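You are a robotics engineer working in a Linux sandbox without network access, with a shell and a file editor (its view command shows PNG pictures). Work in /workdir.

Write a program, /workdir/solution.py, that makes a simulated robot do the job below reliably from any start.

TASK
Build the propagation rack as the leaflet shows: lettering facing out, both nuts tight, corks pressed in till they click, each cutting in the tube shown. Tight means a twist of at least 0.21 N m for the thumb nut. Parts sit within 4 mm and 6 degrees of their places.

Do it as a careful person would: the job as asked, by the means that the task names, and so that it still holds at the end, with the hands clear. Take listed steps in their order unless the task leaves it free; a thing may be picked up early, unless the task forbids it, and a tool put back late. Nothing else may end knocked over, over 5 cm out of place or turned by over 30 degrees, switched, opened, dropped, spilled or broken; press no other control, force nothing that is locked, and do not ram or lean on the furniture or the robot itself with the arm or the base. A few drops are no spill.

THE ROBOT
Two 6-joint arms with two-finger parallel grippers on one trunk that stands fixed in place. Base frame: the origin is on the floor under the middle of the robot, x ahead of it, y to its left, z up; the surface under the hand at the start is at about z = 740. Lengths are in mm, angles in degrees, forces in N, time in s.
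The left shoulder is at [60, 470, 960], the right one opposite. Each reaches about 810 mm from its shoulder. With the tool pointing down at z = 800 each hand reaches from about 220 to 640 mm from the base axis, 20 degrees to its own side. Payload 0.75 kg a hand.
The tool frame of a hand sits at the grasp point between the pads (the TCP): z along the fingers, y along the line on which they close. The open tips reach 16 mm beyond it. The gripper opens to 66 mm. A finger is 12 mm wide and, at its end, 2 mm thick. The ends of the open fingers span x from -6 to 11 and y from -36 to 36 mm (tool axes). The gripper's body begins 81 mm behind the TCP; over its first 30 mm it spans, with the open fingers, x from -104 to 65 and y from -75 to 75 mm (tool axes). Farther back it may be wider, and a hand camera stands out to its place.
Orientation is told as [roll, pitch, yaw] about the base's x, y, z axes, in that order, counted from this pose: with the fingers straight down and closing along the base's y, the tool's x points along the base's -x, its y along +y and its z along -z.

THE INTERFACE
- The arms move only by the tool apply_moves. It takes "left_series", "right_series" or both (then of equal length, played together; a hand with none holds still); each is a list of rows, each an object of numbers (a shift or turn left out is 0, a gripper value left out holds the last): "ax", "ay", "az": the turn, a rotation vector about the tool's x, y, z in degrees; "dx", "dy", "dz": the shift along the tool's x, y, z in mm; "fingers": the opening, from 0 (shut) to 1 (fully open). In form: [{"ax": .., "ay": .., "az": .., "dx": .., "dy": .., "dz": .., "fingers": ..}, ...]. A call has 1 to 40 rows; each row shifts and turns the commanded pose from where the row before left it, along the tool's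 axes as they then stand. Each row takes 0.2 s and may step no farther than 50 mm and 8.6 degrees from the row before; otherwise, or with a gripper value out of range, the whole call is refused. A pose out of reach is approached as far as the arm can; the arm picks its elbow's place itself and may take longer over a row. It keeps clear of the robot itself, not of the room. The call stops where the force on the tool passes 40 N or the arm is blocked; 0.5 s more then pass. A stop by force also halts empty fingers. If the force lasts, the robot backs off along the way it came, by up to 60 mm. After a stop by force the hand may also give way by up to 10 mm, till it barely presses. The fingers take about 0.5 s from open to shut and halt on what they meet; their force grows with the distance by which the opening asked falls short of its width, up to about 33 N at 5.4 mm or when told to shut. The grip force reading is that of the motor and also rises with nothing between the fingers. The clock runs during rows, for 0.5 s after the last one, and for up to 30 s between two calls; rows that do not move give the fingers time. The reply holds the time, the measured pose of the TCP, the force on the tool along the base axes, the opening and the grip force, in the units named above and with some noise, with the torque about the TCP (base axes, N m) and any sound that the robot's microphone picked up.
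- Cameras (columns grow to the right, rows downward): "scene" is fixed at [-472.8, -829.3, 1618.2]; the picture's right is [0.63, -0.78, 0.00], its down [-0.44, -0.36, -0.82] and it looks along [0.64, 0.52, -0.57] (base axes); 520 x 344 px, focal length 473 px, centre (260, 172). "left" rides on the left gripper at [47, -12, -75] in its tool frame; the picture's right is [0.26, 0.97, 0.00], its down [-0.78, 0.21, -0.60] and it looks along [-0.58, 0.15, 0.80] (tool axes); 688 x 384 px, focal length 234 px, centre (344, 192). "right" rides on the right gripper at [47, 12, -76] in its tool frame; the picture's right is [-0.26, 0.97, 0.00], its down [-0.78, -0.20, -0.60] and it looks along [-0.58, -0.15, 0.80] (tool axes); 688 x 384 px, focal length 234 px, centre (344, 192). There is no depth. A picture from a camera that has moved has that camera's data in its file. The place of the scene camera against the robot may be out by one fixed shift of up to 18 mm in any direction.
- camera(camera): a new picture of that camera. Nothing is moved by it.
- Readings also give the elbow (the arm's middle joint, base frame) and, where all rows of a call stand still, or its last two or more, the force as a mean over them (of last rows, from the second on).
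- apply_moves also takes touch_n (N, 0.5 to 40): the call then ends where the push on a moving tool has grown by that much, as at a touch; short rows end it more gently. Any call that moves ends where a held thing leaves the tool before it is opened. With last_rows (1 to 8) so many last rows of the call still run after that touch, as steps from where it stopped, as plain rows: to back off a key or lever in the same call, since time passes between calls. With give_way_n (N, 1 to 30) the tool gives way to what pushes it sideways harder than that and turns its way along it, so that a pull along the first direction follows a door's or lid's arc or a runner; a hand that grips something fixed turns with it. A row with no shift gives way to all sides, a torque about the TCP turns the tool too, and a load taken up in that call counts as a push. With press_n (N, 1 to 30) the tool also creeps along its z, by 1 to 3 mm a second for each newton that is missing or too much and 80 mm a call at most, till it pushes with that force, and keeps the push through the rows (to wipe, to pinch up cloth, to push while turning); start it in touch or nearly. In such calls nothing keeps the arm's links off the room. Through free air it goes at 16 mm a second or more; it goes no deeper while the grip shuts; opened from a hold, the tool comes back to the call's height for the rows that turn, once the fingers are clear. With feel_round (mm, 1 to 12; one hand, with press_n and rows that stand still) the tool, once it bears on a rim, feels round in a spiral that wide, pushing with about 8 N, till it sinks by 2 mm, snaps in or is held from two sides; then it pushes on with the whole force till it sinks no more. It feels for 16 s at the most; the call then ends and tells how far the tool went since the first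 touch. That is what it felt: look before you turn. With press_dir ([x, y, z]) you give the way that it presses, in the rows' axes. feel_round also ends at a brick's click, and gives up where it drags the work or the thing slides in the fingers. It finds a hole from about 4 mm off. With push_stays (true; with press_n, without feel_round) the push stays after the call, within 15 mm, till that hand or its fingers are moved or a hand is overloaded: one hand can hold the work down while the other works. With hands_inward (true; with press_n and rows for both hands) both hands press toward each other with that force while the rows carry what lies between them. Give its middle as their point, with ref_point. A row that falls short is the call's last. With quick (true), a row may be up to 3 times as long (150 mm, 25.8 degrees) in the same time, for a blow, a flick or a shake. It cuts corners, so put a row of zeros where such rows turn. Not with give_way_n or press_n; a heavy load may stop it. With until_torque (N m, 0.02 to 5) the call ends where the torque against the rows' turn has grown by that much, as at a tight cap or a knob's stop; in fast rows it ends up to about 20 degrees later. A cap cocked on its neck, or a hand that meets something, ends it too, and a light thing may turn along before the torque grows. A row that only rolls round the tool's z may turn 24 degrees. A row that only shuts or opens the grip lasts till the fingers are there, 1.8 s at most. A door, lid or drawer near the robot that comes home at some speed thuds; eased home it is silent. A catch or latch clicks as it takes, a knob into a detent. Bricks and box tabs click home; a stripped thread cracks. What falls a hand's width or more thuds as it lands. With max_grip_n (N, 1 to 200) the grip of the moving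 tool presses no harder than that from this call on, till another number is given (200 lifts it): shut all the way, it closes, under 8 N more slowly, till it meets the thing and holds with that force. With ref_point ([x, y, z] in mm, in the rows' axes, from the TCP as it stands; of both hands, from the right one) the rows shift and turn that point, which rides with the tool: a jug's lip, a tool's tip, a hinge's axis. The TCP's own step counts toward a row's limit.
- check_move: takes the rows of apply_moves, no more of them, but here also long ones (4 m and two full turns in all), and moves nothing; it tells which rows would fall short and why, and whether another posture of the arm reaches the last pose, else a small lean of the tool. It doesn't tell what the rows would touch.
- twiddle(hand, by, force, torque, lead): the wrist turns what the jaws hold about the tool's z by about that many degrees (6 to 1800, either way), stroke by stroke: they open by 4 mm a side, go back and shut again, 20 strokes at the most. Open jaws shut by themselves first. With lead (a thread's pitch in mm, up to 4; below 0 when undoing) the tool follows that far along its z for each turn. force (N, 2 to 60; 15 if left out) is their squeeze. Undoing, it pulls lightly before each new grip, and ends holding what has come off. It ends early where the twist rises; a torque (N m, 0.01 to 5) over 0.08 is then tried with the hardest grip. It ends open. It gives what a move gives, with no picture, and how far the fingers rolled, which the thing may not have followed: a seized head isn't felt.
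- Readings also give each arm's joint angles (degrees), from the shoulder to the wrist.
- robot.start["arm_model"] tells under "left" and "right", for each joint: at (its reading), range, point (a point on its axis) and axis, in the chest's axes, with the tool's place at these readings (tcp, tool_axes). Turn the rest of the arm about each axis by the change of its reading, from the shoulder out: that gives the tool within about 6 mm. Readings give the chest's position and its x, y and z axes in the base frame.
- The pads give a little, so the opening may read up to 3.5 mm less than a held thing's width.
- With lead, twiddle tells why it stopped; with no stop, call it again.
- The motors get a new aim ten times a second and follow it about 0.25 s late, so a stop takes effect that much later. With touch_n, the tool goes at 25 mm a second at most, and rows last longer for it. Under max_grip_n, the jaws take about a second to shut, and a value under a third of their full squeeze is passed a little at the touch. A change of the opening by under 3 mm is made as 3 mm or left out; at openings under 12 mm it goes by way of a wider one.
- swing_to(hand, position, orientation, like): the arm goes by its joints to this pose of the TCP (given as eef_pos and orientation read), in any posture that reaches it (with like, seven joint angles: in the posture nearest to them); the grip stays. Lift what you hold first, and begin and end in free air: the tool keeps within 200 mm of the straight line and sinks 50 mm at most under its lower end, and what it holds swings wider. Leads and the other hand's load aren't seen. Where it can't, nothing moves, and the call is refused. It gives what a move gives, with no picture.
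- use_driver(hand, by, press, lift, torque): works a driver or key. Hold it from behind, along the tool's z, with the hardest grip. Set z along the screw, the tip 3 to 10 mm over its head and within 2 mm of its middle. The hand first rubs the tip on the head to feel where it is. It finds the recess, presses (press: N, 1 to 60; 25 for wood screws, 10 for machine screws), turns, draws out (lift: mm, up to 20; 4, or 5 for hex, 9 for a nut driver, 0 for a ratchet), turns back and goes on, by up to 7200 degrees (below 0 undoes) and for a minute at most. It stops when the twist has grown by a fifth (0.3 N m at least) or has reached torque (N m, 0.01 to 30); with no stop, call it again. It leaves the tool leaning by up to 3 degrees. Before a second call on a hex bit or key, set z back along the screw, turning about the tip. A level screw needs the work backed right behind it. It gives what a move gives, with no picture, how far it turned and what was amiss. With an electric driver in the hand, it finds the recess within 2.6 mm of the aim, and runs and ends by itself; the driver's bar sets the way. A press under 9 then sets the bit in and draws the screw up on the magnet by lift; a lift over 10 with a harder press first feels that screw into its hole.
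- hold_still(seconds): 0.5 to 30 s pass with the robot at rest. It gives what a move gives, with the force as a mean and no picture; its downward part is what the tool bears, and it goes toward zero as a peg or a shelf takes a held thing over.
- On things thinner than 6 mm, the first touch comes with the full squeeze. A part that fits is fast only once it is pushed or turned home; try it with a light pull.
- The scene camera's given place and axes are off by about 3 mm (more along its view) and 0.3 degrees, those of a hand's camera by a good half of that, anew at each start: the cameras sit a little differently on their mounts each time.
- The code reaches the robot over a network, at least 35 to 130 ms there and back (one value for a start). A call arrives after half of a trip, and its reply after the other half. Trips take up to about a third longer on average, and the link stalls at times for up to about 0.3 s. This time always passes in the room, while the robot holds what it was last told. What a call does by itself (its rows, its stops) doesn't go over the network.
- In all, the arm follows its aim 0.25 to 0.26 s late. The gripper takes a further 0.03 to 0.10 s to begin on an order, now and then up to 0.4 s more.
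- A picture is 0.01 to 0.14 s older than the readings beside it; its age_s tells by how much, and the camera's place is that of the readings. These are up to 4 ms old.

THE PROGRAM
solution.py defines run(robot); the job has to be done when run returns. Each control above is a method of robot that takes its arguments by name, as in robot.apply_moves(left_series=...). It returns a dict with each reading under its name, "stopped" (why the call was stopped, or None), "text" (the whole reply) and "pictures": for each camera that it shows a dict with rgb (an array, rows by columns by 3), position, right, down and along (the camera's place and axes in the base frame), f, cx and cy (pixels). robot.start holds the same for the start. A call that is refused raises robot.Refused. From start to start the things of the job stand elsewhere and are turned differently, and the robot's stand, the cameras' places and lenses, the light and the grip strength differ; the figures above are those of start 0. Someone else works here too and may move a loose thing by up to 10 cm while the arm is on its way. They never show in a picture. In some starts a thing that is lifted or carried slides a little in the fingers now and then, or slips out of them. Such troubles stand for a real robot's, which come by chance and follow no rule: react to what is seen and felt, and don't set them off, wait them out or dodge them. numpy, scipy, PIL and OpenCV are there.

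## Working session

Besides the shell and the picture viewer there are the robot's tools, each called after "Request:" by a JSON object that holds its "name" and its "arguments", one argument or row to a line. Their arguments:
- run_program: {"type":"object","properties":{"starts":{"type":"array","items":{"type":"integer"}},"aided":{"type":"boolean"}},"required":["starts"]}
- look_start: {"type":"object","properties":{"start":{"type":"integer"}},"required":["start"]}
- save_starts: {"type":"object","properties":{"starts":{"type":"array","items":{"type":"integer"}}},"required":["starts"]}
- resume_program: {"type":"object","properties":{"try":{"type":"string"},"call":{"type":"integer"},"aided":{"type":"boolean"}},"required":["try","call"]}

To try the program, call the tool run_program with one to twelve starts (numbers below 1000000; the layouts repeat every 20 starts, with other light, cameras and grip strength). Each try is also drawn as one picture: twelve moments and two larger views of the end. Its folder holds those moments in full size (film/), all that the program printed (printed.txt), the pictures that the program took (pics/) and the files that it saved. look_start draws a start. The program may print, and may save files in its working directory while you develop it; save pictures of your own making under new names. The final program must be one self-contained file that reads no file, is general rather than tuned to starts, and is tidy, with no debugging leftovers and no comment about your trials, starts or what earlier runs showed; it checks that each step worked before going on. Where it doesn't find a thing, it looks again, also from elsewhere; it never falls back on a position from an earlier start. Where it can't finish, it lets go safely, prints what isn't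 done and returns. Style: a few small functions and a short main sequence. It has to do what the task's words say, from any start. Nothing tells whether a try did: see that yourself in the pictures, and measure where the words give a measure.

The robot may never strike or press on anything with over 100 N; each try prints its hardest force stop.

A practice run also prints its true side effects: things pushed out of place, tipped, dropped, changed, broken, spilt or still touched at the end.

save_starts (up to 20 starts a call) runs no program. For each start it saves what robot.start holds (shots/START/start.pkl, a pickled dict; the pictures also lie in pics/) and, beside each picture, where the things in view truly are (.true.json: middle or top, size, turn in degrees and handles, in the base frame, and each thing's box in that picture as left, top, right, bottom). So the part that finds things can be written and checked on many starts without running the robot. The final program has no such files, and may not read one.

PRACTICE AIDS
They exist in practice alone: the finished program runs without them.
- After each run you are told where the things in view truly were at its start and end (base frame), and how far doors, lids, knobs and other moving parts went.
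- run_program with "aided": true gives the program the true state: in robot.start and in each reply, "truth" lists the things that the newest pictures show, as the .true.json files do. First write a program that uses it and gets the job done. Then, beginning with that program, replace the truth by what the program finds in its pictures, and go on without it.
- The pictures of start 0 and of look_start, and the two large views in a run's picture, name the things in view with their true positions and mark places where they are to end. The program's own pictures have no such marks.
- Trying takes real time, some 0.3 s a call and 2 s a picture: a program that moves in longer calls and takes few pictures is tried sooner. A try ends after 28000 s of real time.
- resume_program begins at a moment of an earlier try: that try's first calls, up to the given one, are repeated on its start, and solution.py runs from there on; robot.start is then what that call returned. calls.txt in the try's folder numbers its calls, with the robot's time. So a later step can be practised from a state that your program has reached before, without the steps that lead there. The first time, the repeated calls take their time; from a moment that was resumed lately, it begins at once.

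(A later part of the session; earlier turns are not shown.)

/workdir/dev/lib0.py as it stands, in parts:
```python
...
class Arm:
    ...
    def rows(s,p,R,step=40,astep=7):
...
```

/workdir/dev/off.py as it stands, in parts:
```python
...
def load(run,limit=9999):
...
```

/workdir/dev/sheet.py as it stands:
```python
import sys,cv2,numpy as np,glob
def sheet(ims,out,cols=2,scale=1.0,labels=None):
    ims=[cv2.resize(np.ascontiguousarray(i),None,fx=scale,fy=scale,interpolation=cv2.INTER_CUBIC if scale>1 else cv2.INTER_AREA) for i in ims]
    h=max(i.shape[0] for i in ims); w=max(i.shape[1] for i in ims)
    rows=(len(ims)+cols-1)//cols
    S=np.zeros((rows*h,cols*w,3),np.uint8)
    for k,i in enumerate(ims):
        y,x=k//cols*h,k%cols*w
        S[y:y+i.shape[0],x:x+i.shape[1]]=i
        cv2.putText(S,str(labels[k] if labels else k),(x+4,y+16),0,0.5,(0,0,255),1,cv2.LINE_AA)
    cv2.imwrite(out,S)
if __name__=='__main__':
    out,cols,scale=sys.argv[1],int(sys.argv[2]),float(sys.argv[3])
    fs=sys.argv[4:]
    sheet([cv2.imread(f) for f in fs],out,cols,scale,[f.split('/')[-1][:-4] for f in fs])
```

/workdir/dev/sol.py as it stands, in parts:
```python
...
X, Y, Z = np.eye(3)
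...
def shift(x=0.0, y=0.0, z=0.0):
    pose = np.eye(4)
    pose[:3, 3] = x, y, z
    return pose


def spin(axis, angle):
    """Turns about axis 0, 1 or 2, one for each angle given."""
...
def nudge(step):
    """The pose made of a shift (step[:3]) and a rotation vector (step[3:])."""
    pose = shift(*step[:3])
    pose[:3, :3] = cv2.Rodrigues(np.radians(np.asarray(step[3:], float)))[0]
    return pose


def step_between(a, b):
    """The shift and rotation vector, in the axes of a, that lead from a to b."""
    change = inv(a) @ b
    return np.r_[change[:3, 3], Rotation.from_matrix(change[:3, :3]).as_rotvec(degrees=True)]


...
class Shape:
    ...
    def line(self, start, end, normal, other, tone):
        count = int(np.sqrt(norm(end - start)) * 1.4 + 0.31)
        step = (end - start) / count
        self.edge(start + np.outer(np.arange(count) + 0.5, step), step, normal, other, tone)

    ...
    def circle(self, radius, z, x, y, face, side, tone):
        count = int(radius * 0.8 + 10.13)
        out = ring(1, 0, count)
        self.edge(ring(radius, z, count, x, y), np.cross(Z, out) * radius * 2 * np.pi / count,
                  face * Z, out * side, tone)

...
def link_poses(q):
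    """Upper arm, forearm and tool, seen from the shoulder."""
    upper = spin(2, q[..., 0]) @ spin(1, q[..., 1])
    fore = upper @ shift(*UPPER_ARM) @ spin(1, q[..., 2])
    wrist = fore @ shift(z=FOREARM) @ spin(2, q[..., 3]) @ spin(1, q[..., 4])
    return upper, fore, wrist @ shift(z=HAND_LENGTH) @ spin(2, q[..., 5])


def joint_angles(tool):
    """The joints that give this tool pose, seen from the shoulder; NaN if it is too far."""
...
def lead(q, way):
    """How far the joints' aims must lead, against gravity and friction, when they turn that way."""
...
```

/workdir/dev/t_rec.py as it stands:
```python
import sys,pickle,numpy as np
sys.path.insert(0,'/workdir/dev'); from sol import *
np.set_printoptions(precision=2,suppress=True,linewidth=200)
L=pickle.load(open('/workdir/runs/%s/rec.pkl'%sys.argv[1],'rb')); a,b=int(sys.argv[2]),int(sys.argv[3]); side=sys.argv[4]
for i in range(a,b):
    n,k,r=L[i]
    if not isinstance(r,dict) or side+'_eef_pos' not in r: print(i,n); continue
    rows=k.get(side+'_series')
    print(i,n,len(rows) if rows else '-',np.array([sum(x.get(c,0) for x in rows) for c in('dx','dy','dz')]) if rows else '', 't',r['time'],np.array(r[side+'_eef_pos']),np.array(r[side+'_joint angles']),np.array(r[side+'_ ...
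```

```bash
cd /workdir/dev; export OMP_NUM_THREADS=1 OPENBLAS_NUM_THREADS=1; cat > plot.py <<'E'
import cv2,numpy as np
def panel(x,y,c=None,xl=None,yl=None,title='',W=380,H=280,cl=None):
    im=np.full((H,W,3),255,'u1'); xl=xl or (x.min(),x.max()); yl=yl or (y.min(),y.max())
    X=lambda v:(v-xl[0])/(xl[1]-xl[0])*(W-40)+35; Y=lambda v:H-20-(v-yl[0])/(yl[1]-yl[0])*(H-35)
    for v in np.linspace(*xl,5): cv2.line(im,(int(X(v)),15),(int(X(v)),H-20),(220,220,220)); cv2.putText(im,'%.2g'%v,(int(X(v))-12,H-6),0,.35,(0,0,0))
    for v in np.linspace(*yl,9): cv2.line(im,(35,int(Y(v))),(W-5,int(Y(v))),(220,220,220)); cv2.putText(im,'%.2g'%v,(1,int(Y(v))+4),0,.35,(0,0,0))
    c=np.zeros(len(x)) if c is None else c; cl=cl or (c.min(),c.max()+1e-9)
    col=cv2.applyColorMap((255*np.clip((c-cl[0])/(cl[1]-cl[0]),0,1)).astype('u1')[:,None],cv2.COLORMAP_JET)[:,0]
    for a,b,k in zip(x,y,col):
        if np.isfinite(a+b): cv2.circle(im,(int(X(np.clip(a,*xl))),int(Y(np.clip(b,*yl)))),1,tuple(int(v) for v in k),-1)
    cv2.putText(im,title,(40,11),0,.4,(0,0,0)); return im
def save(rows,f='/workdir/v/a.png'): cv2.imwrite(f,np.vstack([np.hstack(r) for r in rows]))
E
cat > t_j2.py <<'E'
from off import *
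from plot import *
D=pickle.load(open('/tmp/J.pkl','rb')); rows=[]
for run,side in [('034_start116','left'),('034_start114','right'),('034_start109','right'),('034_start109','left')]:
    d=D[run][side]; d=d[d[:,2]>0]; a0,a,q0,q=d[:,4:10],d[:,10:16],d[:,16:22],d[:,22:28]; sag=np.array([lead(x,np.zeros(6)) for x in q]); reach=-sag[:,1]/1.39
    rows.append([panel(np.arcsinh((q-q0)[:,j]/.2),(a-q-sag)[:,j],reach,(-6,6),tuple(np.array([-1,1])*[1,2,1.6,1,1][j]),run[4:]+side+str(j),cl=(.4,1)) for j in range(5)])
save(rows)
E
python3 t_j2.py
```

```text
(no output)
```

View /workdir/v/a.png

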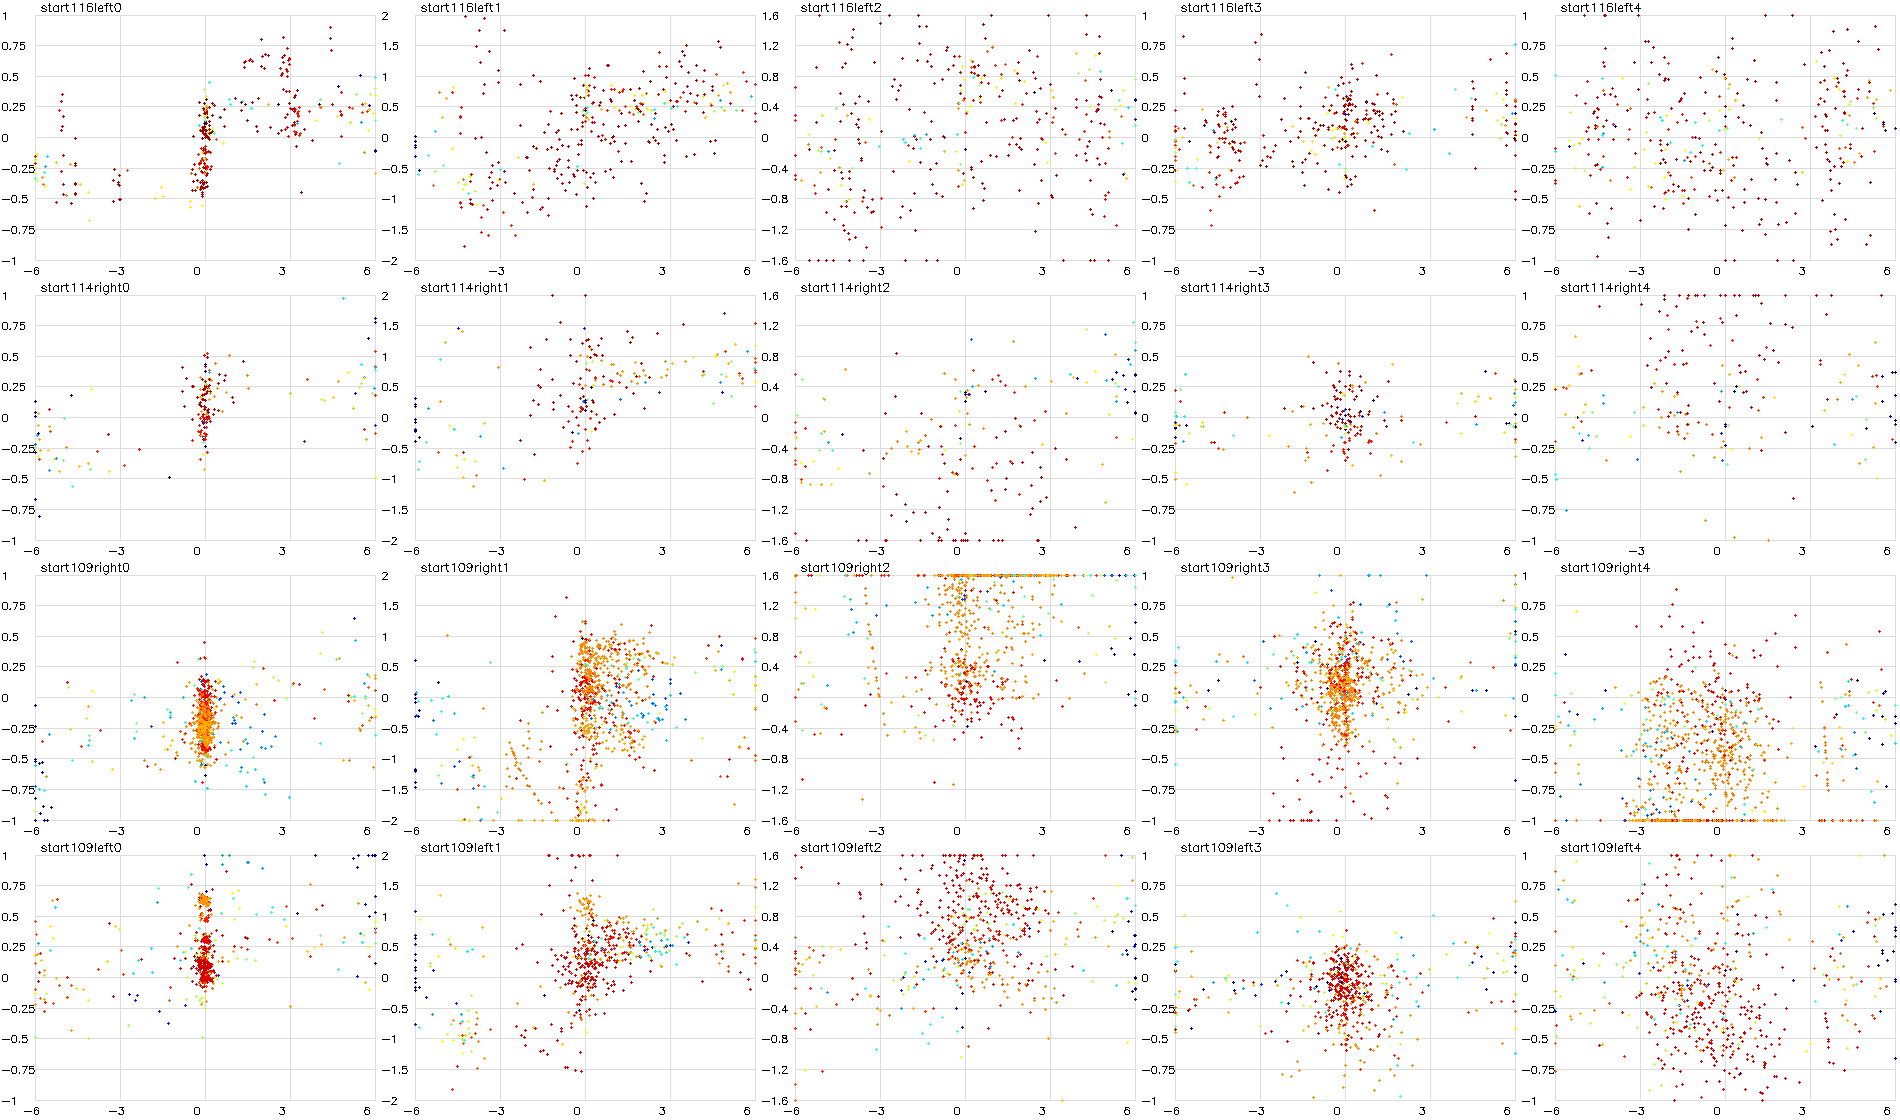

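```bash
cd /workdir/dev; export OMP_NUM_THREADS=1 OPENBLAS_NUM_THREADS=1; cat > t_j3.py <<'E'
from off import *
from plot import *
D=pickle.load(open('/tmp/J.pkl','rb')); rows=[]
for run,side in [('034_start116','left'),('034_start114','right'),('034_start109','right'),('034_start109','left')]:
    d=D[run][side]; d=d[d[:,2]>0]; a0,a,q0,q=d[:,4:10],d[:,10:16],d[:,16:22],d[:,22:28]; sag=np.array([lead(x,np.zeros(6)) for x in q]); reach=-sag[:,1]/1.39
    e=link_poses(a-sag)[2][:,:3,3]-link_poses(q)[2][:,:3,3]
    rows.append([panel(d[:,0],(a-q-sag)[:,j],q[:,2],None,(-4,4),run[4:]+side+str(j),W=600,cl=(20,100)) for j in (1,2)]+[panel(q[:,2],(a-q-sag)[:,2],d[:,0],(10,150),(-4,4),'elbow res vs elbow',W=600)])
save(rows)
E
python3 t_j3.py; python3 t_rec.py 034_start109 700 730 right | cut -c1-200
```

```text
700 apply_moves 23 [3.83 3.43 5.54] t 1318.3 [ 467.5 -166.7  886.9] [  37.2   34.4    0.    72.6   -1.4   72.3 -127.9] [ 4.1  4.3 -2.3] None
701 hold_still -  t 1319.4 [ 467.6 -166.8  887.1] [  37.2   34.4    0.    72.6   -1.4   72.3 -127.9] [ 4.2  3.9 -1.8] None
702 camera
703 apply_moves 6 [-3.67  0.32 19.95] t 1321.5 [ 467.8 -167.1  877.5] [  37.2   35.     0.    73.4   -1.5   70.8 -127.9] [0.9 0.6 2.5] None
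704 apply_moves 5 [0.57 0.06 5.97] t 1323.1 [ 468.6 -166.5  871.8] [  37.2   35.5    0.    73.6   -1.6   70.  -127.9] [1.8 0.6 3.3] None
705 apply_moves 4 [0.32 0.42 4.11] t 1324.5 [ 468.4 -166.4  867.9] [  37.2   35.7    0.    74.    -1.6   69.4 -127.9] [0.8 0.2 3.9] None
706 apply_moves 4 [0.47 0.44 2.16] t 1325.9 [ 468.9 -168.4  863.7] [  37.2   36.     0.    74.4   -2.2   69.  -127.7] [-3.7 -2.6  1.3] None
707 apply_moves 3 [0 0 0] t 1327.3 [ 468.8 -168.4  863.6] [  37.2   36.     0.    74.4   -2.2   69.  -127.7] [-1.7 -1.4  3.1] None
708 apply_moves 15 [ 0.23 -2.03 -0.94] t 1331.0 [ 468.1 -167.3  863.8] [ 37.3  36.1   0.   74.3  -2.   69.2 -48.4] [-6.  -5.   1.5] None
709 apply_moves 8 [ 0.09 -0.87  0.03] t 1333.2 [ 468.  -166.5  863.7] [37.3 36.2  0.  74.  -1.8 69.3 -8. ] [-3.3 -2.3  2.5] None
710 apply_moves 2 [0 0 0] t 1334.4 [ 467.5 -167.4  862.8] [37.3 36.3  0.  74.  -1.9 69.6 -7.8] [-9.1 -7.1  1.2] None
711 apply_moves 5 [ -3.42   2.44 -35.14] t 1336.0 [ 468.  -166.8  884.8] [37.3 34.9  0.  72.  -1.9 72.9 -7.8] [-0.1 -0.7 -4.8] None
712 apply_moves 23 [3.56 0.83 2.81] t 1341.2 [ 467.7 -167.6  885.6] [  37.1   34.2    0.    73.1   -1.5   71.7 -128. ] [ 8.9  7.  -1.8] None
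713 hold_still -  t 1342.3 [ 467.7 -167.7  885.7] [  37.1   34.2    0.    73.1   -1.4   71.7 -128. ] [ 8.2  7.5 -2. ] None
714 camera
715 apply_moves 6 [-3.63  0.39 22.  ] t 1344.4 [ 468.9 -166.4  876.3] [  37.1   35.2    0.    73.3   -1.5   70.6 -128.1] [0.6 0.8 3.3] None
716 apply_moves 5 [0.13 0.56 5.91] t 1346.0 [ 468.2 -167.2  870.6] [  37.1   35.3    0.    74.1   -1.5   69.6 -128.1] [0.7 1.2 3.6] None
717 apply_moves 4 [0.4  0.1  4.06] t 1347.5 [ 467.4 -167.5  865.9] [  37.1   35.7    0.    74.5   -1.5   69.1 -128.1] [-1.8 -1.7  2.5] None
718 apply_moves 4 [ 0.8  -0.14  1.71] t 1348.9 [ 467.4 -167.6  863.8] [  37.1   35.9    0.    74.5   -1.5   69.1 -128.1] [-4.4 -2.7  0.5] None
719 apply_moves 3 [0 0 0] t 1350.3 [ 468.8 -167.4  863.7] [  37.1   36.     0.    74.5   -1.8   68.7 -128.1] [-1.3 -1.2  1.5] None
720 apply_moves 4 [ 0.69 -0.6  -0.35] t 1351.7 [ 468.7 -166.9  863.8] [  37.3   36.     0.    74.3   -2.1   68.8 -111.7] [-8.4 -7.6  0.6] None
721 apply_moves 4 [ 0.03 -0.27  0.  ] t 1353.1 [ 468.5 -166.9  863.4] [ 37.3  36.1   0.   74.3  -2.1  68.9 -95.9] [-8.1 -5.9  0.7] None
722 apply_moves 4 [ 0.1  -0.27  0.01] t 1354.5 [ 468.8 -166.7  863.4] [ 37.3  36.2   0.   74.   -2.1  69.2 -79.6] [-8.4 -6.3  2.3] None
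723 apply_moves 4 [ 0.11 -0.31  0.01] t 1356.0 [ 469.3 -166.4  863.6] [ 37.3  36.3   0.   74.   -2.1  69.1 -63.9] [1.9 1.2 3.4] None
724 apply_moves 4 [ 0.09 -0.34  0.01] t 1357.4 [ 469.4 -166.2  863.6] [ 37.3  36.3   0.   74.   -2.1  69.  -47.8] [4.1 3.7 5.4] None
725 apply_moves 4 [ 0.06 -0.35  0.01] t 1358.8 [ 469.5 -166.3  863.6] [ 37.3  36.2   0.   74.   -2.   69.  -32. ] [-5.6 -4.4  2.5] None
726 apply_moves 4 [ 0.03 -0.35  0.01] t 1360.2 [ 469.9 -166.3  863.7] [ 37.3  36.3   0.   73.9  -2.   68.9 -15.8] [-3.7 -3.6  2.3] None
727 apply_moves 3 [ 0.   -0.25  0.01] t 1361.4 [ 470.  -166.4  863.7] [37.2 36.3  0.  73.8 -2.  69.1 -3.8] [-8.3 -6.8  1.2] None
728 apply_moves 2 [0 0 0] t 1362.6 [ 470.1 -166.7  863.2] [37.2 36.4  0.  73.8 -2.  69.1 -3.7] [-3.6 -3.   0.9] None
729 apply_moves 5 [ -5.43   1.94 -36.71] t 1364.2 [ 470.4 -166.5  882.7] [37.3 35.1  0.  72.1 -2.1 72.  -3.6] [ 0.8  0.2 -5.3] None
```

View /workdir/v/a.png

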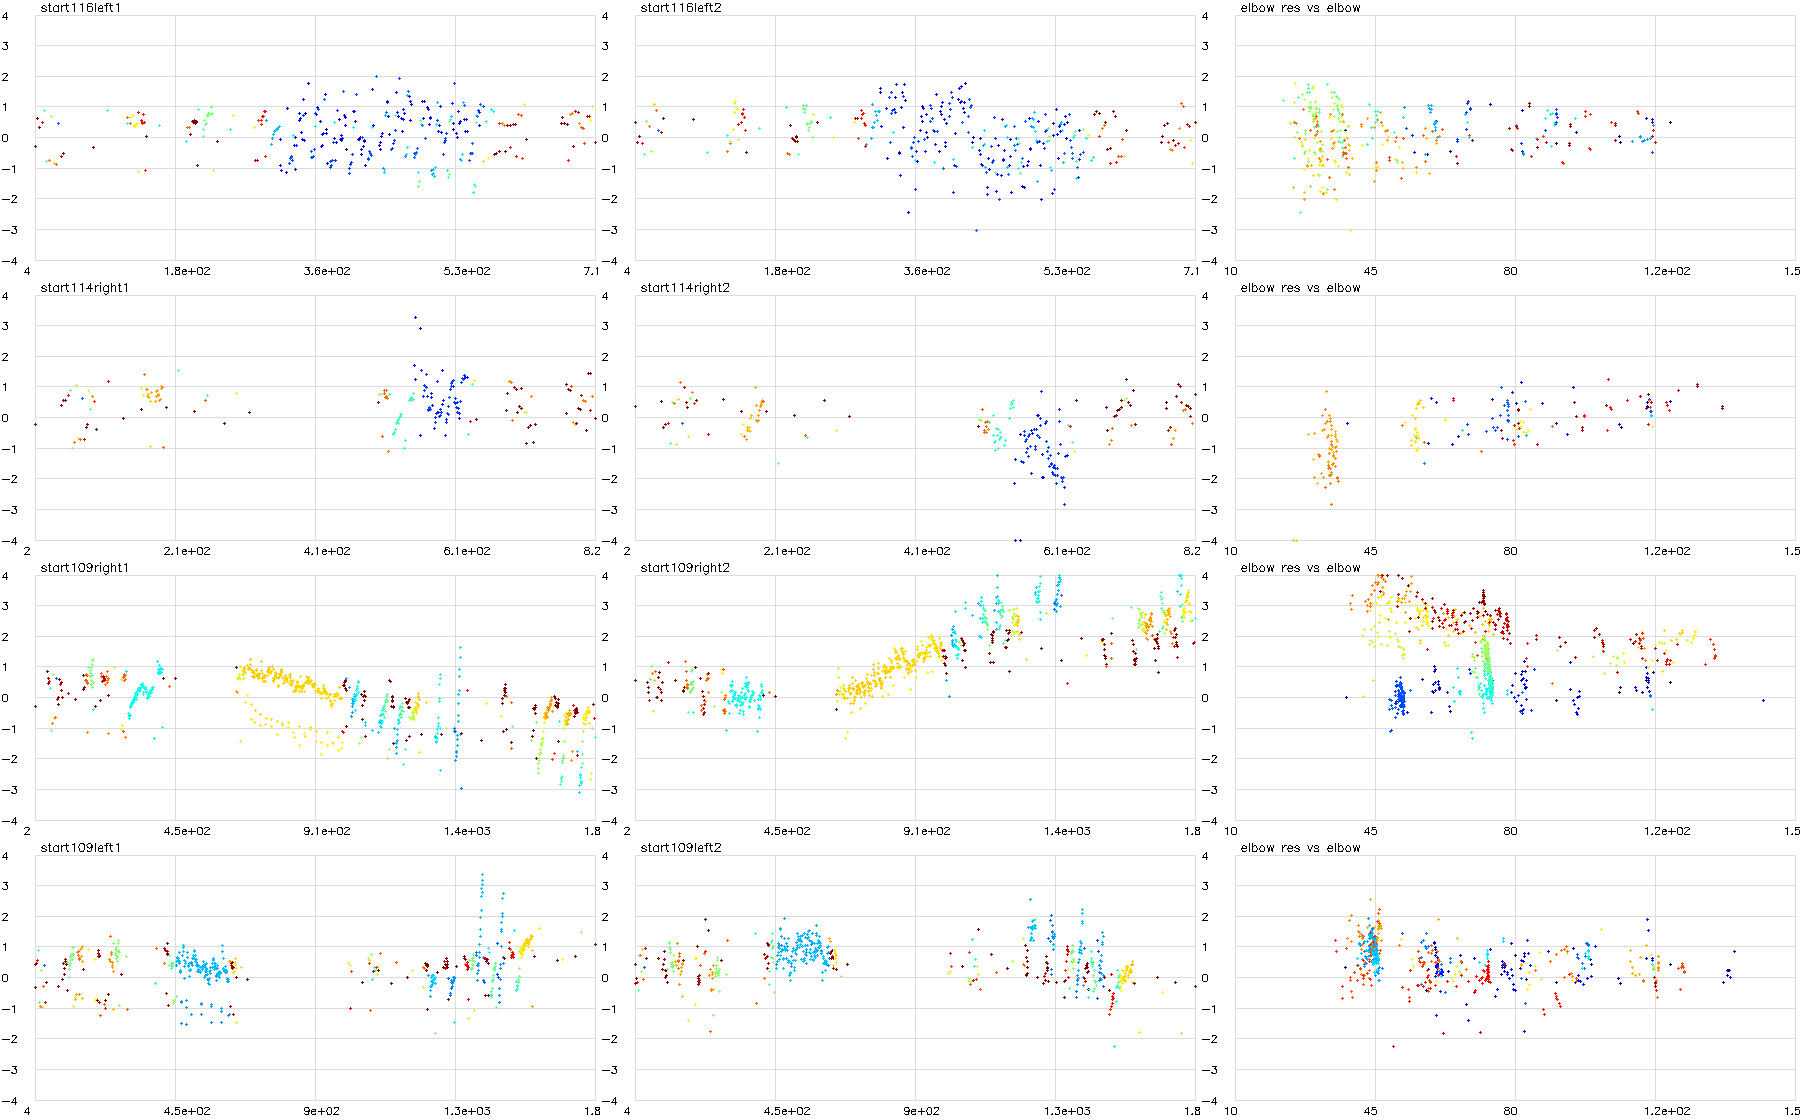

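```bash
cd /workdir/dev; export OMP_NUM_THREADS=1 OPENBLAS_NUM_THREADS=1; ls ../runs/034_start109; sed -n '700,702p' ../runs/034_start109/calls.txt | cut -c1-400; python3 - <<'E'
import pickle,re,collections
L=pickle.load(open('../runs/034_start109/rec.pkl','rb'))
print(L[708][1]['right_series'][:3]); print(L[708][2]['text']); print(L[708][2].keys())
c=collections.Counter()
import glob
for f in glob.glob('../runs/034_*/rec.pkl'):
  for n,k,r in pickle.load(open(f,'rb')):
    if isinstance(r,dict) and 'text' in r:
        for l in r['text'].split('\n'):
            if not re.match(r'(left|right|chest|time)[_ :]',l): c[n+': '+re.sub(r'-?[\d.]+','#',l)[:260]]+=1
for k,v in c.most_common(40): print(v,k)
E
```

```text
calls.txt
film
film.png
out.txt
pics
printed.txt
rec.pkl
snap
solution.py
state_1.pkl
state_10.pkl
state_11.pkl
state_12.pkl
state_13.pkl
state_14.pkl
state_15.pkl
state_16.pkl
state_17.pkl
state_18.pkl
state_2.pkl
state_3.pkl
state_4.pkl
state_5.pkl
state_6.pkl
state_7.pkl
state_8.pkl
state_9.pkl
700 1318.3 s apply_moves
701 1319.4 s hold_still
702 1319.5 s camera
[{'dx': 0.03874649201986813, 'dy': -0.5500137400461966, 'dz': -0.9620886910705622, 'ax': 0.12939951802083566, 'ay': 0.01229288722300552, 'az': 4.228867919245432}, {'dx': -0.09110775698070483, 'dy': -0.20280769841599877, 'dz': -0.002844813909291588, 'ax': 0.0007786726193433917, 'ay': -0.00017450647133139346, 'az': 7.988484277193367}, {'dx': -0.04499823304911388, 'dy': -0.09162609348433648, 'dz': -0.001282949176584225, 'ax': 0.0003734496293473443, 'ay': -7.384827759009409e-05, 'az': 3.995114147822742}]
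time: 1331.0
left_eef_pos: [267.5, 425.3, 1066.6]
left_orientation: [-4.5, 2.3, 4.4]
left_contact_force: [1.1, -1.1, 1.2]
left_torque: [0.0, 0.02, -0.07]
left_gripper_width: 44.1
left_gripper_force: 0.0
left_joint angles: [7.5, -27.1, 0.0, 114.9, 4.9, 93.6, 12.2]
left_elbow: [-22.8, 481.1, 1254.1]
right_eef_pos: [468.1, -167.3, 863.8]
right_orientation: [-1.7, 1.0, 86.3]
right_contact_force: [-6.0, -5.0, 1.5]
right_torque: [-0.02, 0.05, 0.2]
right_gripper_width: 29.1
right_gripper_force: 32.9
right_joint angles: [37.3, 36.1, 0.0, 74.3, -2.0, 69.2, -48.4]
right_elbow: [239.0, -334.0, 1166.9]
right joints allow a turn about the tool's z of: [220.0, -120.0]
chest position: [0.0, 0.1, 959.9]
chest axes: [[1.0, 0.0, 0.0], [0.0, 1.0, 0.0], [0.0, 0.0, 1.0]]
dict_keys(['stopped', 'text', 'time', 'left_eef_pos', 'left_orientation', 'left_contact_force', 'left_torque', 'left_gripper_width', 'left_gripper_force', 'left_joint angles', 'left_elbow', 'right_eef_pos', 'right_orientation', 'right_contact_force', 'right_torque', 'right_gripper_width', 'right_gripper_force', 'right_joint angles', 'right_elbow', "right joints allow a turn about the tool's z of", 'chest position', 'chest axes', 'pictures'])
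1388 camera: taken
304 apply_moves: stops so far: #, the hardest at # N
76 hold_still: stops so far: #, the hardest at # N
4 apply_moves: heard: snap
3 swing_to: stops so far: #, the hardest at # N
2 apply_moves: stopped in row # (left hand): the force on the tool passed its limit at # N (the readings are from after the stop); the commanded pose is now the measured one
1 apply_moves: stopped in row # (right hand): the held thing left the tool; the commanded pose is now the measured one
1 apply_moves: stopped in row # (right hand): the force on the tool passed its limit at # N (the readings are from after the stop); the commanded pose is now the measured one
1 apply_moves: stopped in row # (left hand): the held thing left the tool; the commanded pose is now the measured one
```

```bash
cd /workdir/dev; export OMP_NUM_THREADS=1 OPENBLAS_NUM_THREADS=1; cat > t_j4.py <<'E'
from off import *
from scipy.linalg import expm
def P(p,o): return nudge(np.r_[p,Rotation.from_euler('xyz',o,degrees=True).as_rotvec(degrees=True)])@spin(1,180)
K=('dx','dy','dz','ax','ay','az')
def series(run,side,comp):
    L=pickle.load(open('../runs/'+run+'/rec.pkl','rb')); st=L[0][2]; out=[]
    sh=inv(shift(*st['chest position'])@shift(*st['arm_model'][side]['point'][1])); aim=None; q=joint_angles(sh@P(st[side+'_eef_pos'],st[side+'_orientation']))
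    for i,(n,k,r) in enumerate(L):
        if not isinstance(r,dict) or side+'_eef_pos' not in r: continue
        q0=q; T=P(r[side+'_eef_pos'],r[side+'_orientation']); q=joint_angles(sh@T); rows=k.get(side+'_series') if n=='apply_moves' else None
        if n=='swing_to' and k['hand']==side: aim=P(k['position'],k['orientation'])
        if rows and aim is not None:
            for x in rows: aim=aim@comp(np.array([x.get(c,0) for c in K],float))
            if r['stopped']: aim=None; continue
            a=joint_angles(sh@aim); E=inv(sh)@link_poses(a-lead(q,q-q0))[2]; d=step_between(T,E)
            out.append(np.r_[i,T[:3,:3]@d[:3],T[:3,:3]@d[3:]])
    return np.array(out)
def eul(s): 
    p=shift(*s[:3]); p[:3,:3]=Rotation.from_euler('xyz',s[3:],degrees=True).as_matrix(); return p
H={'plain':nudge,'r1':lambda s:nudge(s.round(1)),'r2':lambda s:nudge(s.round(2)),'euler':eul}
if __name__=='__main__':
  for run,side in [('034_start109','right'),('034_start109','left'),('034_start102','right'),('034_start102','left')]:
    for h,f in H.items():
        d=series(run,side,f); print(run,side,h)
        for c in np.array_split(d,7 if h=='plain' else 3): print('   ',int(c[0,0]),np.median(c[:,1:],0))
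E
python3 t_j4.py
```

```text
034_start109 right plain
    2 [ 0.16 -0.9  -0.79 -0.03  0.11  0.05]
    347 [ 0.22 -0.93 -2.03 -0.02  0.31  0.24]
    736 [-1.34 -4.02 -7.7  -0.47  0.73 -0.14]
    871 [-3.37 -4.15 -5.89 -0.45  0.47 -0.5 ]
    1024 [-2.26 -3.94 -2.94 -0.08  0.13 -0.61]
    1223 [-2.25 -5.85 -1.57  0.16  0.14 -0.61]
    1651 [-4.06 -6.28 -0.7   0.2   0.19 -0.41]
034_start109 right r1
    2 [-0.38 -3.65 -5.02  1.6  -0.    0.55]
    780 [  1.16 -10.07 -18.77  -2.47  -2.32   1.7 ]
    1168 [-12.55  -8.54 -18.87  -4.74  -3.54  -0.2 ]
034_start109 right r2
    2 [ 0.04 -1.04 -1.6  -0.17  0.18 -0.01]
    780 [-3.73 -3.98 -4.58 -0.42  0.44 -0.1 ]
    1168 [-3.97 -5.5  -0.86 -0.15  0.23 -0.05]
numpy/linalg/_linalg.py:2431: RuntimeWarning: invalid value encountered in det
  r = _umath_linalg.det(a, signature=signature)
Traceback (most recent call last):
  File "/workdir/dev/t_j4.py", line 24, in <module>
    d=series(run,side,f); print(run,side,h)
  File "/workdir/dev/t_j4.py", line 15, in series
    a=joint_angles(sh@aim); E=inv(sh)@link_poses(a-lead(q,q-q0))[2]; d=step_between(T,E)
                                                                       ~~~~~~~~~~~~^^^^^
  File "/workdir/dev/sol.py", line 59, in step_between
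    return np.r_[change[:3, 3], Rotation.from_matrix(change[:3, :3]).as_rotvec(degrees=True)]
                                ~~~~~~~~~~~~~~~~~~~~^^^^^^^^^^^^^^^^
  File "scipy/spatial/transform/_rotation.pyx", line 1159, in scipy.spatial.transform._rotation.Rotation.from_matrix
numpy.linalg.LinAlgError: SVD did not converge
```

```bash
cd /workdir/dev; export OMP_NUM_THREADS=1 OPENBLAS_NUM_THREADS=1; cat t_plan.py | head -40; cat off.py; python3 - <<'E'
import pickle,glob
for f in sorted(glob.glob('../runs/034_*/rec.pkl'))[:4]:
  L=pickle.load(open(f,'rb')); t=0
  for n,k,r in L:
    if isinstance(r,dict) and 'time' in r:
        if n=='swing_to': print(round(r['time']-t,1),end=' ')
        t=r['time']
E
```

```text
from t_find import *
sol.note=lambda *a:LOG.append(a)
def setup(s):
    arms,shots,truth=calibrated(s); W=world_of(arms); W.add('leaflet',LEAFLET)
    for t,(n,p) in zip(W.things,pickle.load(open(survey(s)+'/found.pkl','rb'))): t.pose=p
    for a,sg in zip(arms,(1,-1)): a.errors*=0; a.q=a.solve(pointing((280,sg*430,1070))); a.width=66
    W.rack=W.of(BASE); return W
if __name__=='__main__':
  for s in map(int,sys.argv[1:]):
    W=setup(s); out=[]; t0=time.process_time()
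    todo=steps_of_leaflet(W)
    while todo:
        seat=next_seat(W,todo); todo.index(seat) and out.append('(skip)'); todo.remove(seat)
        LOG=[]; p=seat.part; goal=seat.goal(); p.pose=shift(z=max(0,TABLE-put(p.pose,p.shape.skin[:100])[:,2].min()))@p.pose
        try:
            first,stop,second=plan(W,p,goal,seat.entries[0]+ABOVE); _,_,c,o=LOG[-1][:4]
            if second is not None: (o>4.5 or p.shape not in(NUT,UPRIGHT) or tilt(p.pose)>20) and out.append('%s:%s%s%s%.0f'%(p.name[:5]+'2'*(len(LOG)>1),first.arm.side[0],'_' if put(stop,p.shape.skin)[:,2].min()<745 else '^',second.arm.side[0],o))
            elif c>6: out.append('%s:%s%.0f'%(p.name[:5],first.arm.side[0],c))
        except Trouble as e: out.append(p.name.upper()+'!')
        p.pose=goal; W.rack.append(p)
        if p.shape is NUT:
            try: a,t=best_arc(W,W.arms,p); lean=tilt(t[0]@spin(0,180)); (lean>1 or len(t)<60) and out.append('arc:%s%d/%.0f'%(a.side[0],len(t)*4,lean))
            except Trouble: out.append('ARC!')
    print(s,round(time.process_time()-t0),*out,flush=True)
"""Offline helpers: load recorded runs as Shots."""
import sys,glob,pickle,time,os
sys.path.insert(0,'/workdir/dev')
from sol import *
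import sol
from sheet import sheet
np.set_printoptions(precision=2,suppress=True,linewidth=190)
cv2.setNumThreads(1)
class Fake:
    class Refused(Exception): pass
    def __init__(s,run):
        s.log=pickle.load(open(run+'/rec.pkl','rb')); s.start=s.log[0][2]
        s.files=sorted([f for f in glob.glob(run+'/pics/*.png') if not os.path.basename(f).startswith('000_')],key=lambda f:int(os.path.basename(f).split('_')[0]))
    def camera(s,camera): return s.now
    def hold_still(s,seconds): return s.last
def load(run,limit=9999):
    R=Fake(run); arms=[Arm(R,s) for s in('left','right')]; arms[0].other,arms[1].other=arms[1],arms[0]
    shots=[];truth={}
    for name,k,r in R.log:
        if isinstance(r,str): continue
        for t in r.get('truth',[]): truth[t['name'],tuple(t['centre'])]=t
        if name=='camera':
            if len(shots)>=limit: break
            r['pictures'][k['camera']]['rgb']=cv2.imread(R.files[len(shots)])[:,:,::-1].copy(); R.now=r
            shots.append(Shot(arms[k['camera']=='right']))
        elif 'left_eef_pos' in r:
            R.last=r
            for a in arms: a.read(r)
    for a in arms: balance_white(a,shots[:24])
    return arms,shots,list(truth.values())
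def survey(s): return glob.glob(f'/workdir/runs/00[89]_start{s}')[0]
def calibrated(s):
    arms,shots,truth=load(survey(s)); E=pickle.load(open(survey(s)+'/cal.pkl','rb'))
    for a,e in zip(arms,E): a.errors=e
    for h in shots: h.locate()
    return arms,shots,truth
def true_things(truth):
    """standing things from the truth"""
    out=[]
    def P(t,dz): return shift(*t['centre'])@spin(2,t['yaw'])@shift(z=dz)
    for t in truth:
        n=t['name']; T=None
        if t['tilt']>4: continue
        if n=='rack base': T=Thing('base',BASE,P(t,13.5)); T.pose[2,3]=767
        if n=='rack rail': T=Thing('rail',RAIL,P(t,-6))
        if n=='name plate':
            T=Thing('plate',PLATE,P(t,-21)); out.append(Thing('ltray',PARTS_TRAY,P(t,-30)@shift(y=80)))
        if n=='rack upright': T=Thing('upright',UPRIGHT,P(t,-33))
        if n=='thumb nut': T=Thing('nut',NUT,P(t,-8))
        if n=='bored cork': T=Thing('cork',STOPPER,P(t,-1))
        if n=='rooting tube': T=Thing('tube',TUBE,P(t,-55))
        if 'cutting' in n: T=Thing(n,CUTTING,P(t,-96)@shift(y=-40.7)@spin(0,-3))
        if T: out.append(T)
    tubes=[t for t in out if t.name=='tube']
    if len(tubes)==4:
        p=tubes[0].pose.copy(); p[:3,3]=np.mean([t.pose[:3,3] for t in tubes],0); out.append(Thing('rtray',PLANT_TRAY,p@shift(0,60,-9)))
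    return out
def overlay(shot,things,s=3,box=None,gamma=.7,hide=True):
    im=cv2.resize((255*(shot.rgb[:,:,::-1]/max(np.percentile(shot.rgb,99),1)).clip(0,1)**gamma).astype('u1'),None,fx=s,fy=s,interpolation=cv2.INTER_CUBIC)
    for t in things:
        p=t.pose_in(shot); c=edge_clues(t.shape,p,p,shot,in_sight([o for o in things if o is not t and hide],shot,t.shape),3)
        if c:
            for u,a in zip(c[4],c[5]):
                u=(u+.5)*s-.5; a=a[::-1]*[1,-1]*2
                cv2.line(im,tuple(((u-a)*16).astype(int)),tuple(((u+a)*16).astype(int)),(255,0,255),1,cv2.LINE_AA,4)
    if box is not None:
        (x,y),r=box; im=cv2.getRectSubPix(im,(int(2*r*s),int(2*r*s)),(float(x*s),float(y*s)))
    return im
def crop(shot,things,at,mm,px=300):
    r=min(mm*shot.f/norm(at-shot.eye)*1.2,340); return cv2.resize(overlay(shot,things,px/2/r,(shot.pixels(at),r)),(px,px))[::-1,::-1]
def gauged(s):
    arms,shots,truth=calibrated(s); f=survey(s)+'/gauge.pkl'
    if not os.path.exists(f):
        things=true_things(truth); A=[];B=[]
        for t in things:
            if t.name in('base','rail','ltray','rtray'):
                r=Fit(t.shape,t.pose,shots[::2],[4,4,3,.3,.3,.7],[o for o in things if o is not t])
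                P=ring(30,0,4); A.append(put(r.pose,P)); B.append(put(t.pose,P))
        A,B=np.vstack(A),np.vstack(B); R=Rotation.align_vectors(B-B.mean(0),A-A.mean(0))[0].as_matrix(); G=np.eye(4); G[:3,:3]=R; G[:3,3]=B.mean(0)-R@A.mean(0)
        pickle.dump(G,open(f,'wb')); c=shift(400,0,750); print(s,'gauge',step_between(c,G@c),'res',norm(put(G,A)-B,axis=1).max().round(1))
    G=pickle.load(open(f,'rb'))
    for a in arms: a.errors[0]=step_between(a.shoulder,G@a.shoulder@nudge(a.errors[0]))
    for h in shots: h.locate()
    return arms,shots,truth
def replay(run,state):
    """world and shots of a run, with the calibration and things of a saved state"""
    arms,shots,truth=load(run); S=pickle.load(open(f'{run}/state_{state}.pkl','rb'))
    for a,v in zip(arms,S['arms']): a.errors,a.cast=v[:2]
    for h in shots: h.locate()
    return arms,shots,[Thing(n,getattr(sol,sh),rest) for n,sh,rest,*_ in S['things']]
0.8 0.8 0.8 0.8 0.8 0.8 1.3 0.7 
```

```bash
cd /workdir; grep -a -A75 "^STEP thumb nut state 5" runs/034_start116/out.txt | grep -av "^     " | cut -c1-150 | tail -48; grep -a "^stroke" runs/034_start116/out.txt | cut -c1-70 | head -30
```

```text
take thumb nut left lean 19.9 width 30.0
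    stop 32 [ 0.38  0.88 -1.43] -0.08
    stop 20 [1.5  0.   1.07] 0.24
    stop 10 [ 1.15 -0.31  0.78] 0.2
    stop 4 [1.25 0.13 0.59] -0.02
    stop 0 [0.29 0.63 0.32] -0.05
  shut [ 0.19 -0.33 -0.29 -0.3  -0.31  0.14] 29.1
  together 
    stop 23 [ -1.49   1.72 -13.57] 0.02
    stop 17 [-1.59  1.83 -3.47] 0.06
    stop 12 [ 1.08 -1.36  2.7 ] 0.05
    stop 9 [ 0.    0.15 -1.53] 0.14
    stop 6.5 [-0.11  0.6   0.71] 0.03
    stop 3.21 [ 1.26 -0.48  2.85] -0.05
    stop 2.71 [ 1.04 -0.49  2.55] -0.04
    stop 1.25 [ 1.02 -0.59  2.71] -0.12
    stop -0.04 [-0.15  0.58  1.36] -0.09
    stop -2.68 [0.16 0.23 3.78] -0.08
    stop -3.18 [0.15 0.32 4.08] -0.07
  worked 0.9 2
    turn 10 0.04 29.1 [ 3.17 -0.01  8.94]
  together 
  on rack thumb nut [ 0.15  0.02  0.16 -0.01  0.08  5.  ]
  together 
  on rack thumb nut [ 0.09 -0.1  -0.22  0.02  0.01  4.94]
    stop 12 [  2.14   6.16 -13.23] -0.6
    stop 6 [  1.02   4.18 -12.01] 0.14
    stop 2 [ 2.23 -0.56  4.43] 0.87
    stop 0 [-0.61 -0.15 -3.56] 1.05
stroke 104 lean 28.0 height 5.78 29.1
    turn 20 0.14 28.9 [-3.85 -1.47  8.98]
    turn 25 -0.09 28.9 [-1.72  0.34 10.18]
  together 
  on rack thumb nut [-0.15 -0.06 -1.51 -0.07 -0.03  5.04]
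    stop 12 [-0.41 -2.41 12.84] -0.2
    stop 6 [-1.74 -0.59 -3.17] 0.18
    stop 2 [-1.74  1.68 -7.57] -0.23
    stop 0 [ 0.98 -1.02  5.06] -0.5
stroke 92 lean 20.0 height 4.49 29.1
    turn 20 0.2 29.1 [-2.18 -7.55  4.73]
    turn 22 0.27 29.1 [-1.98 -5.72  4.53]
TROUBLE thumb nut the left arm was stopped: stopped in row 2 (left hand): the force on the tool passed its limit at 40 N (the readings are from after 
  together 
  on rack thumb nut [-0.02 -0.05 -1.52 -0.07 -0.18  5.07]
    stop 12 [ -0.13   5.98 -18.27] -0.23
    stop 6 [ 0.94  2.78 -9.63] 0.16
    stop 2 [-0.01  1.64 -6.02] 0.55
    stop 0 [ 0.09  1.35 -0.05] 0.44
stroke 104 lean 28.0 height 5.78 29.1
stroke 92 lean 20.0 height 4.49 29.1
stroke 104 lean 28.0 height 4.48 29.1
stroke 92 lean 20.0 height 4.15 28.7
stroke 104 lean 28.0 height 3.78 28.4
stroke 92 lean 20.0 height 3.97 28.7
stroke 104 lean 28.0 height 3.99 28.6
stroke 92 lean 20.0 height 4.41 28.7
stroke 108 lean 28.0 height 4.33 28.7
stroke 92 lean 20.0 height 2.86 29.1
stroke 112 lean 28.0 height 4.17 29.1
stroke 92 lean 20.0 height 2.66 28.7
stroke 108 lean 28.0 height 2.56 28.4
stroke 92 lean 20.0 height 1.98 28.6
stroke 112 lean 28.0 height 3.03 28.9
stroke 92 lean 20.0 height 1.17 29.1
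stroke 104 lean 28.0 height 1.4 29.1
```

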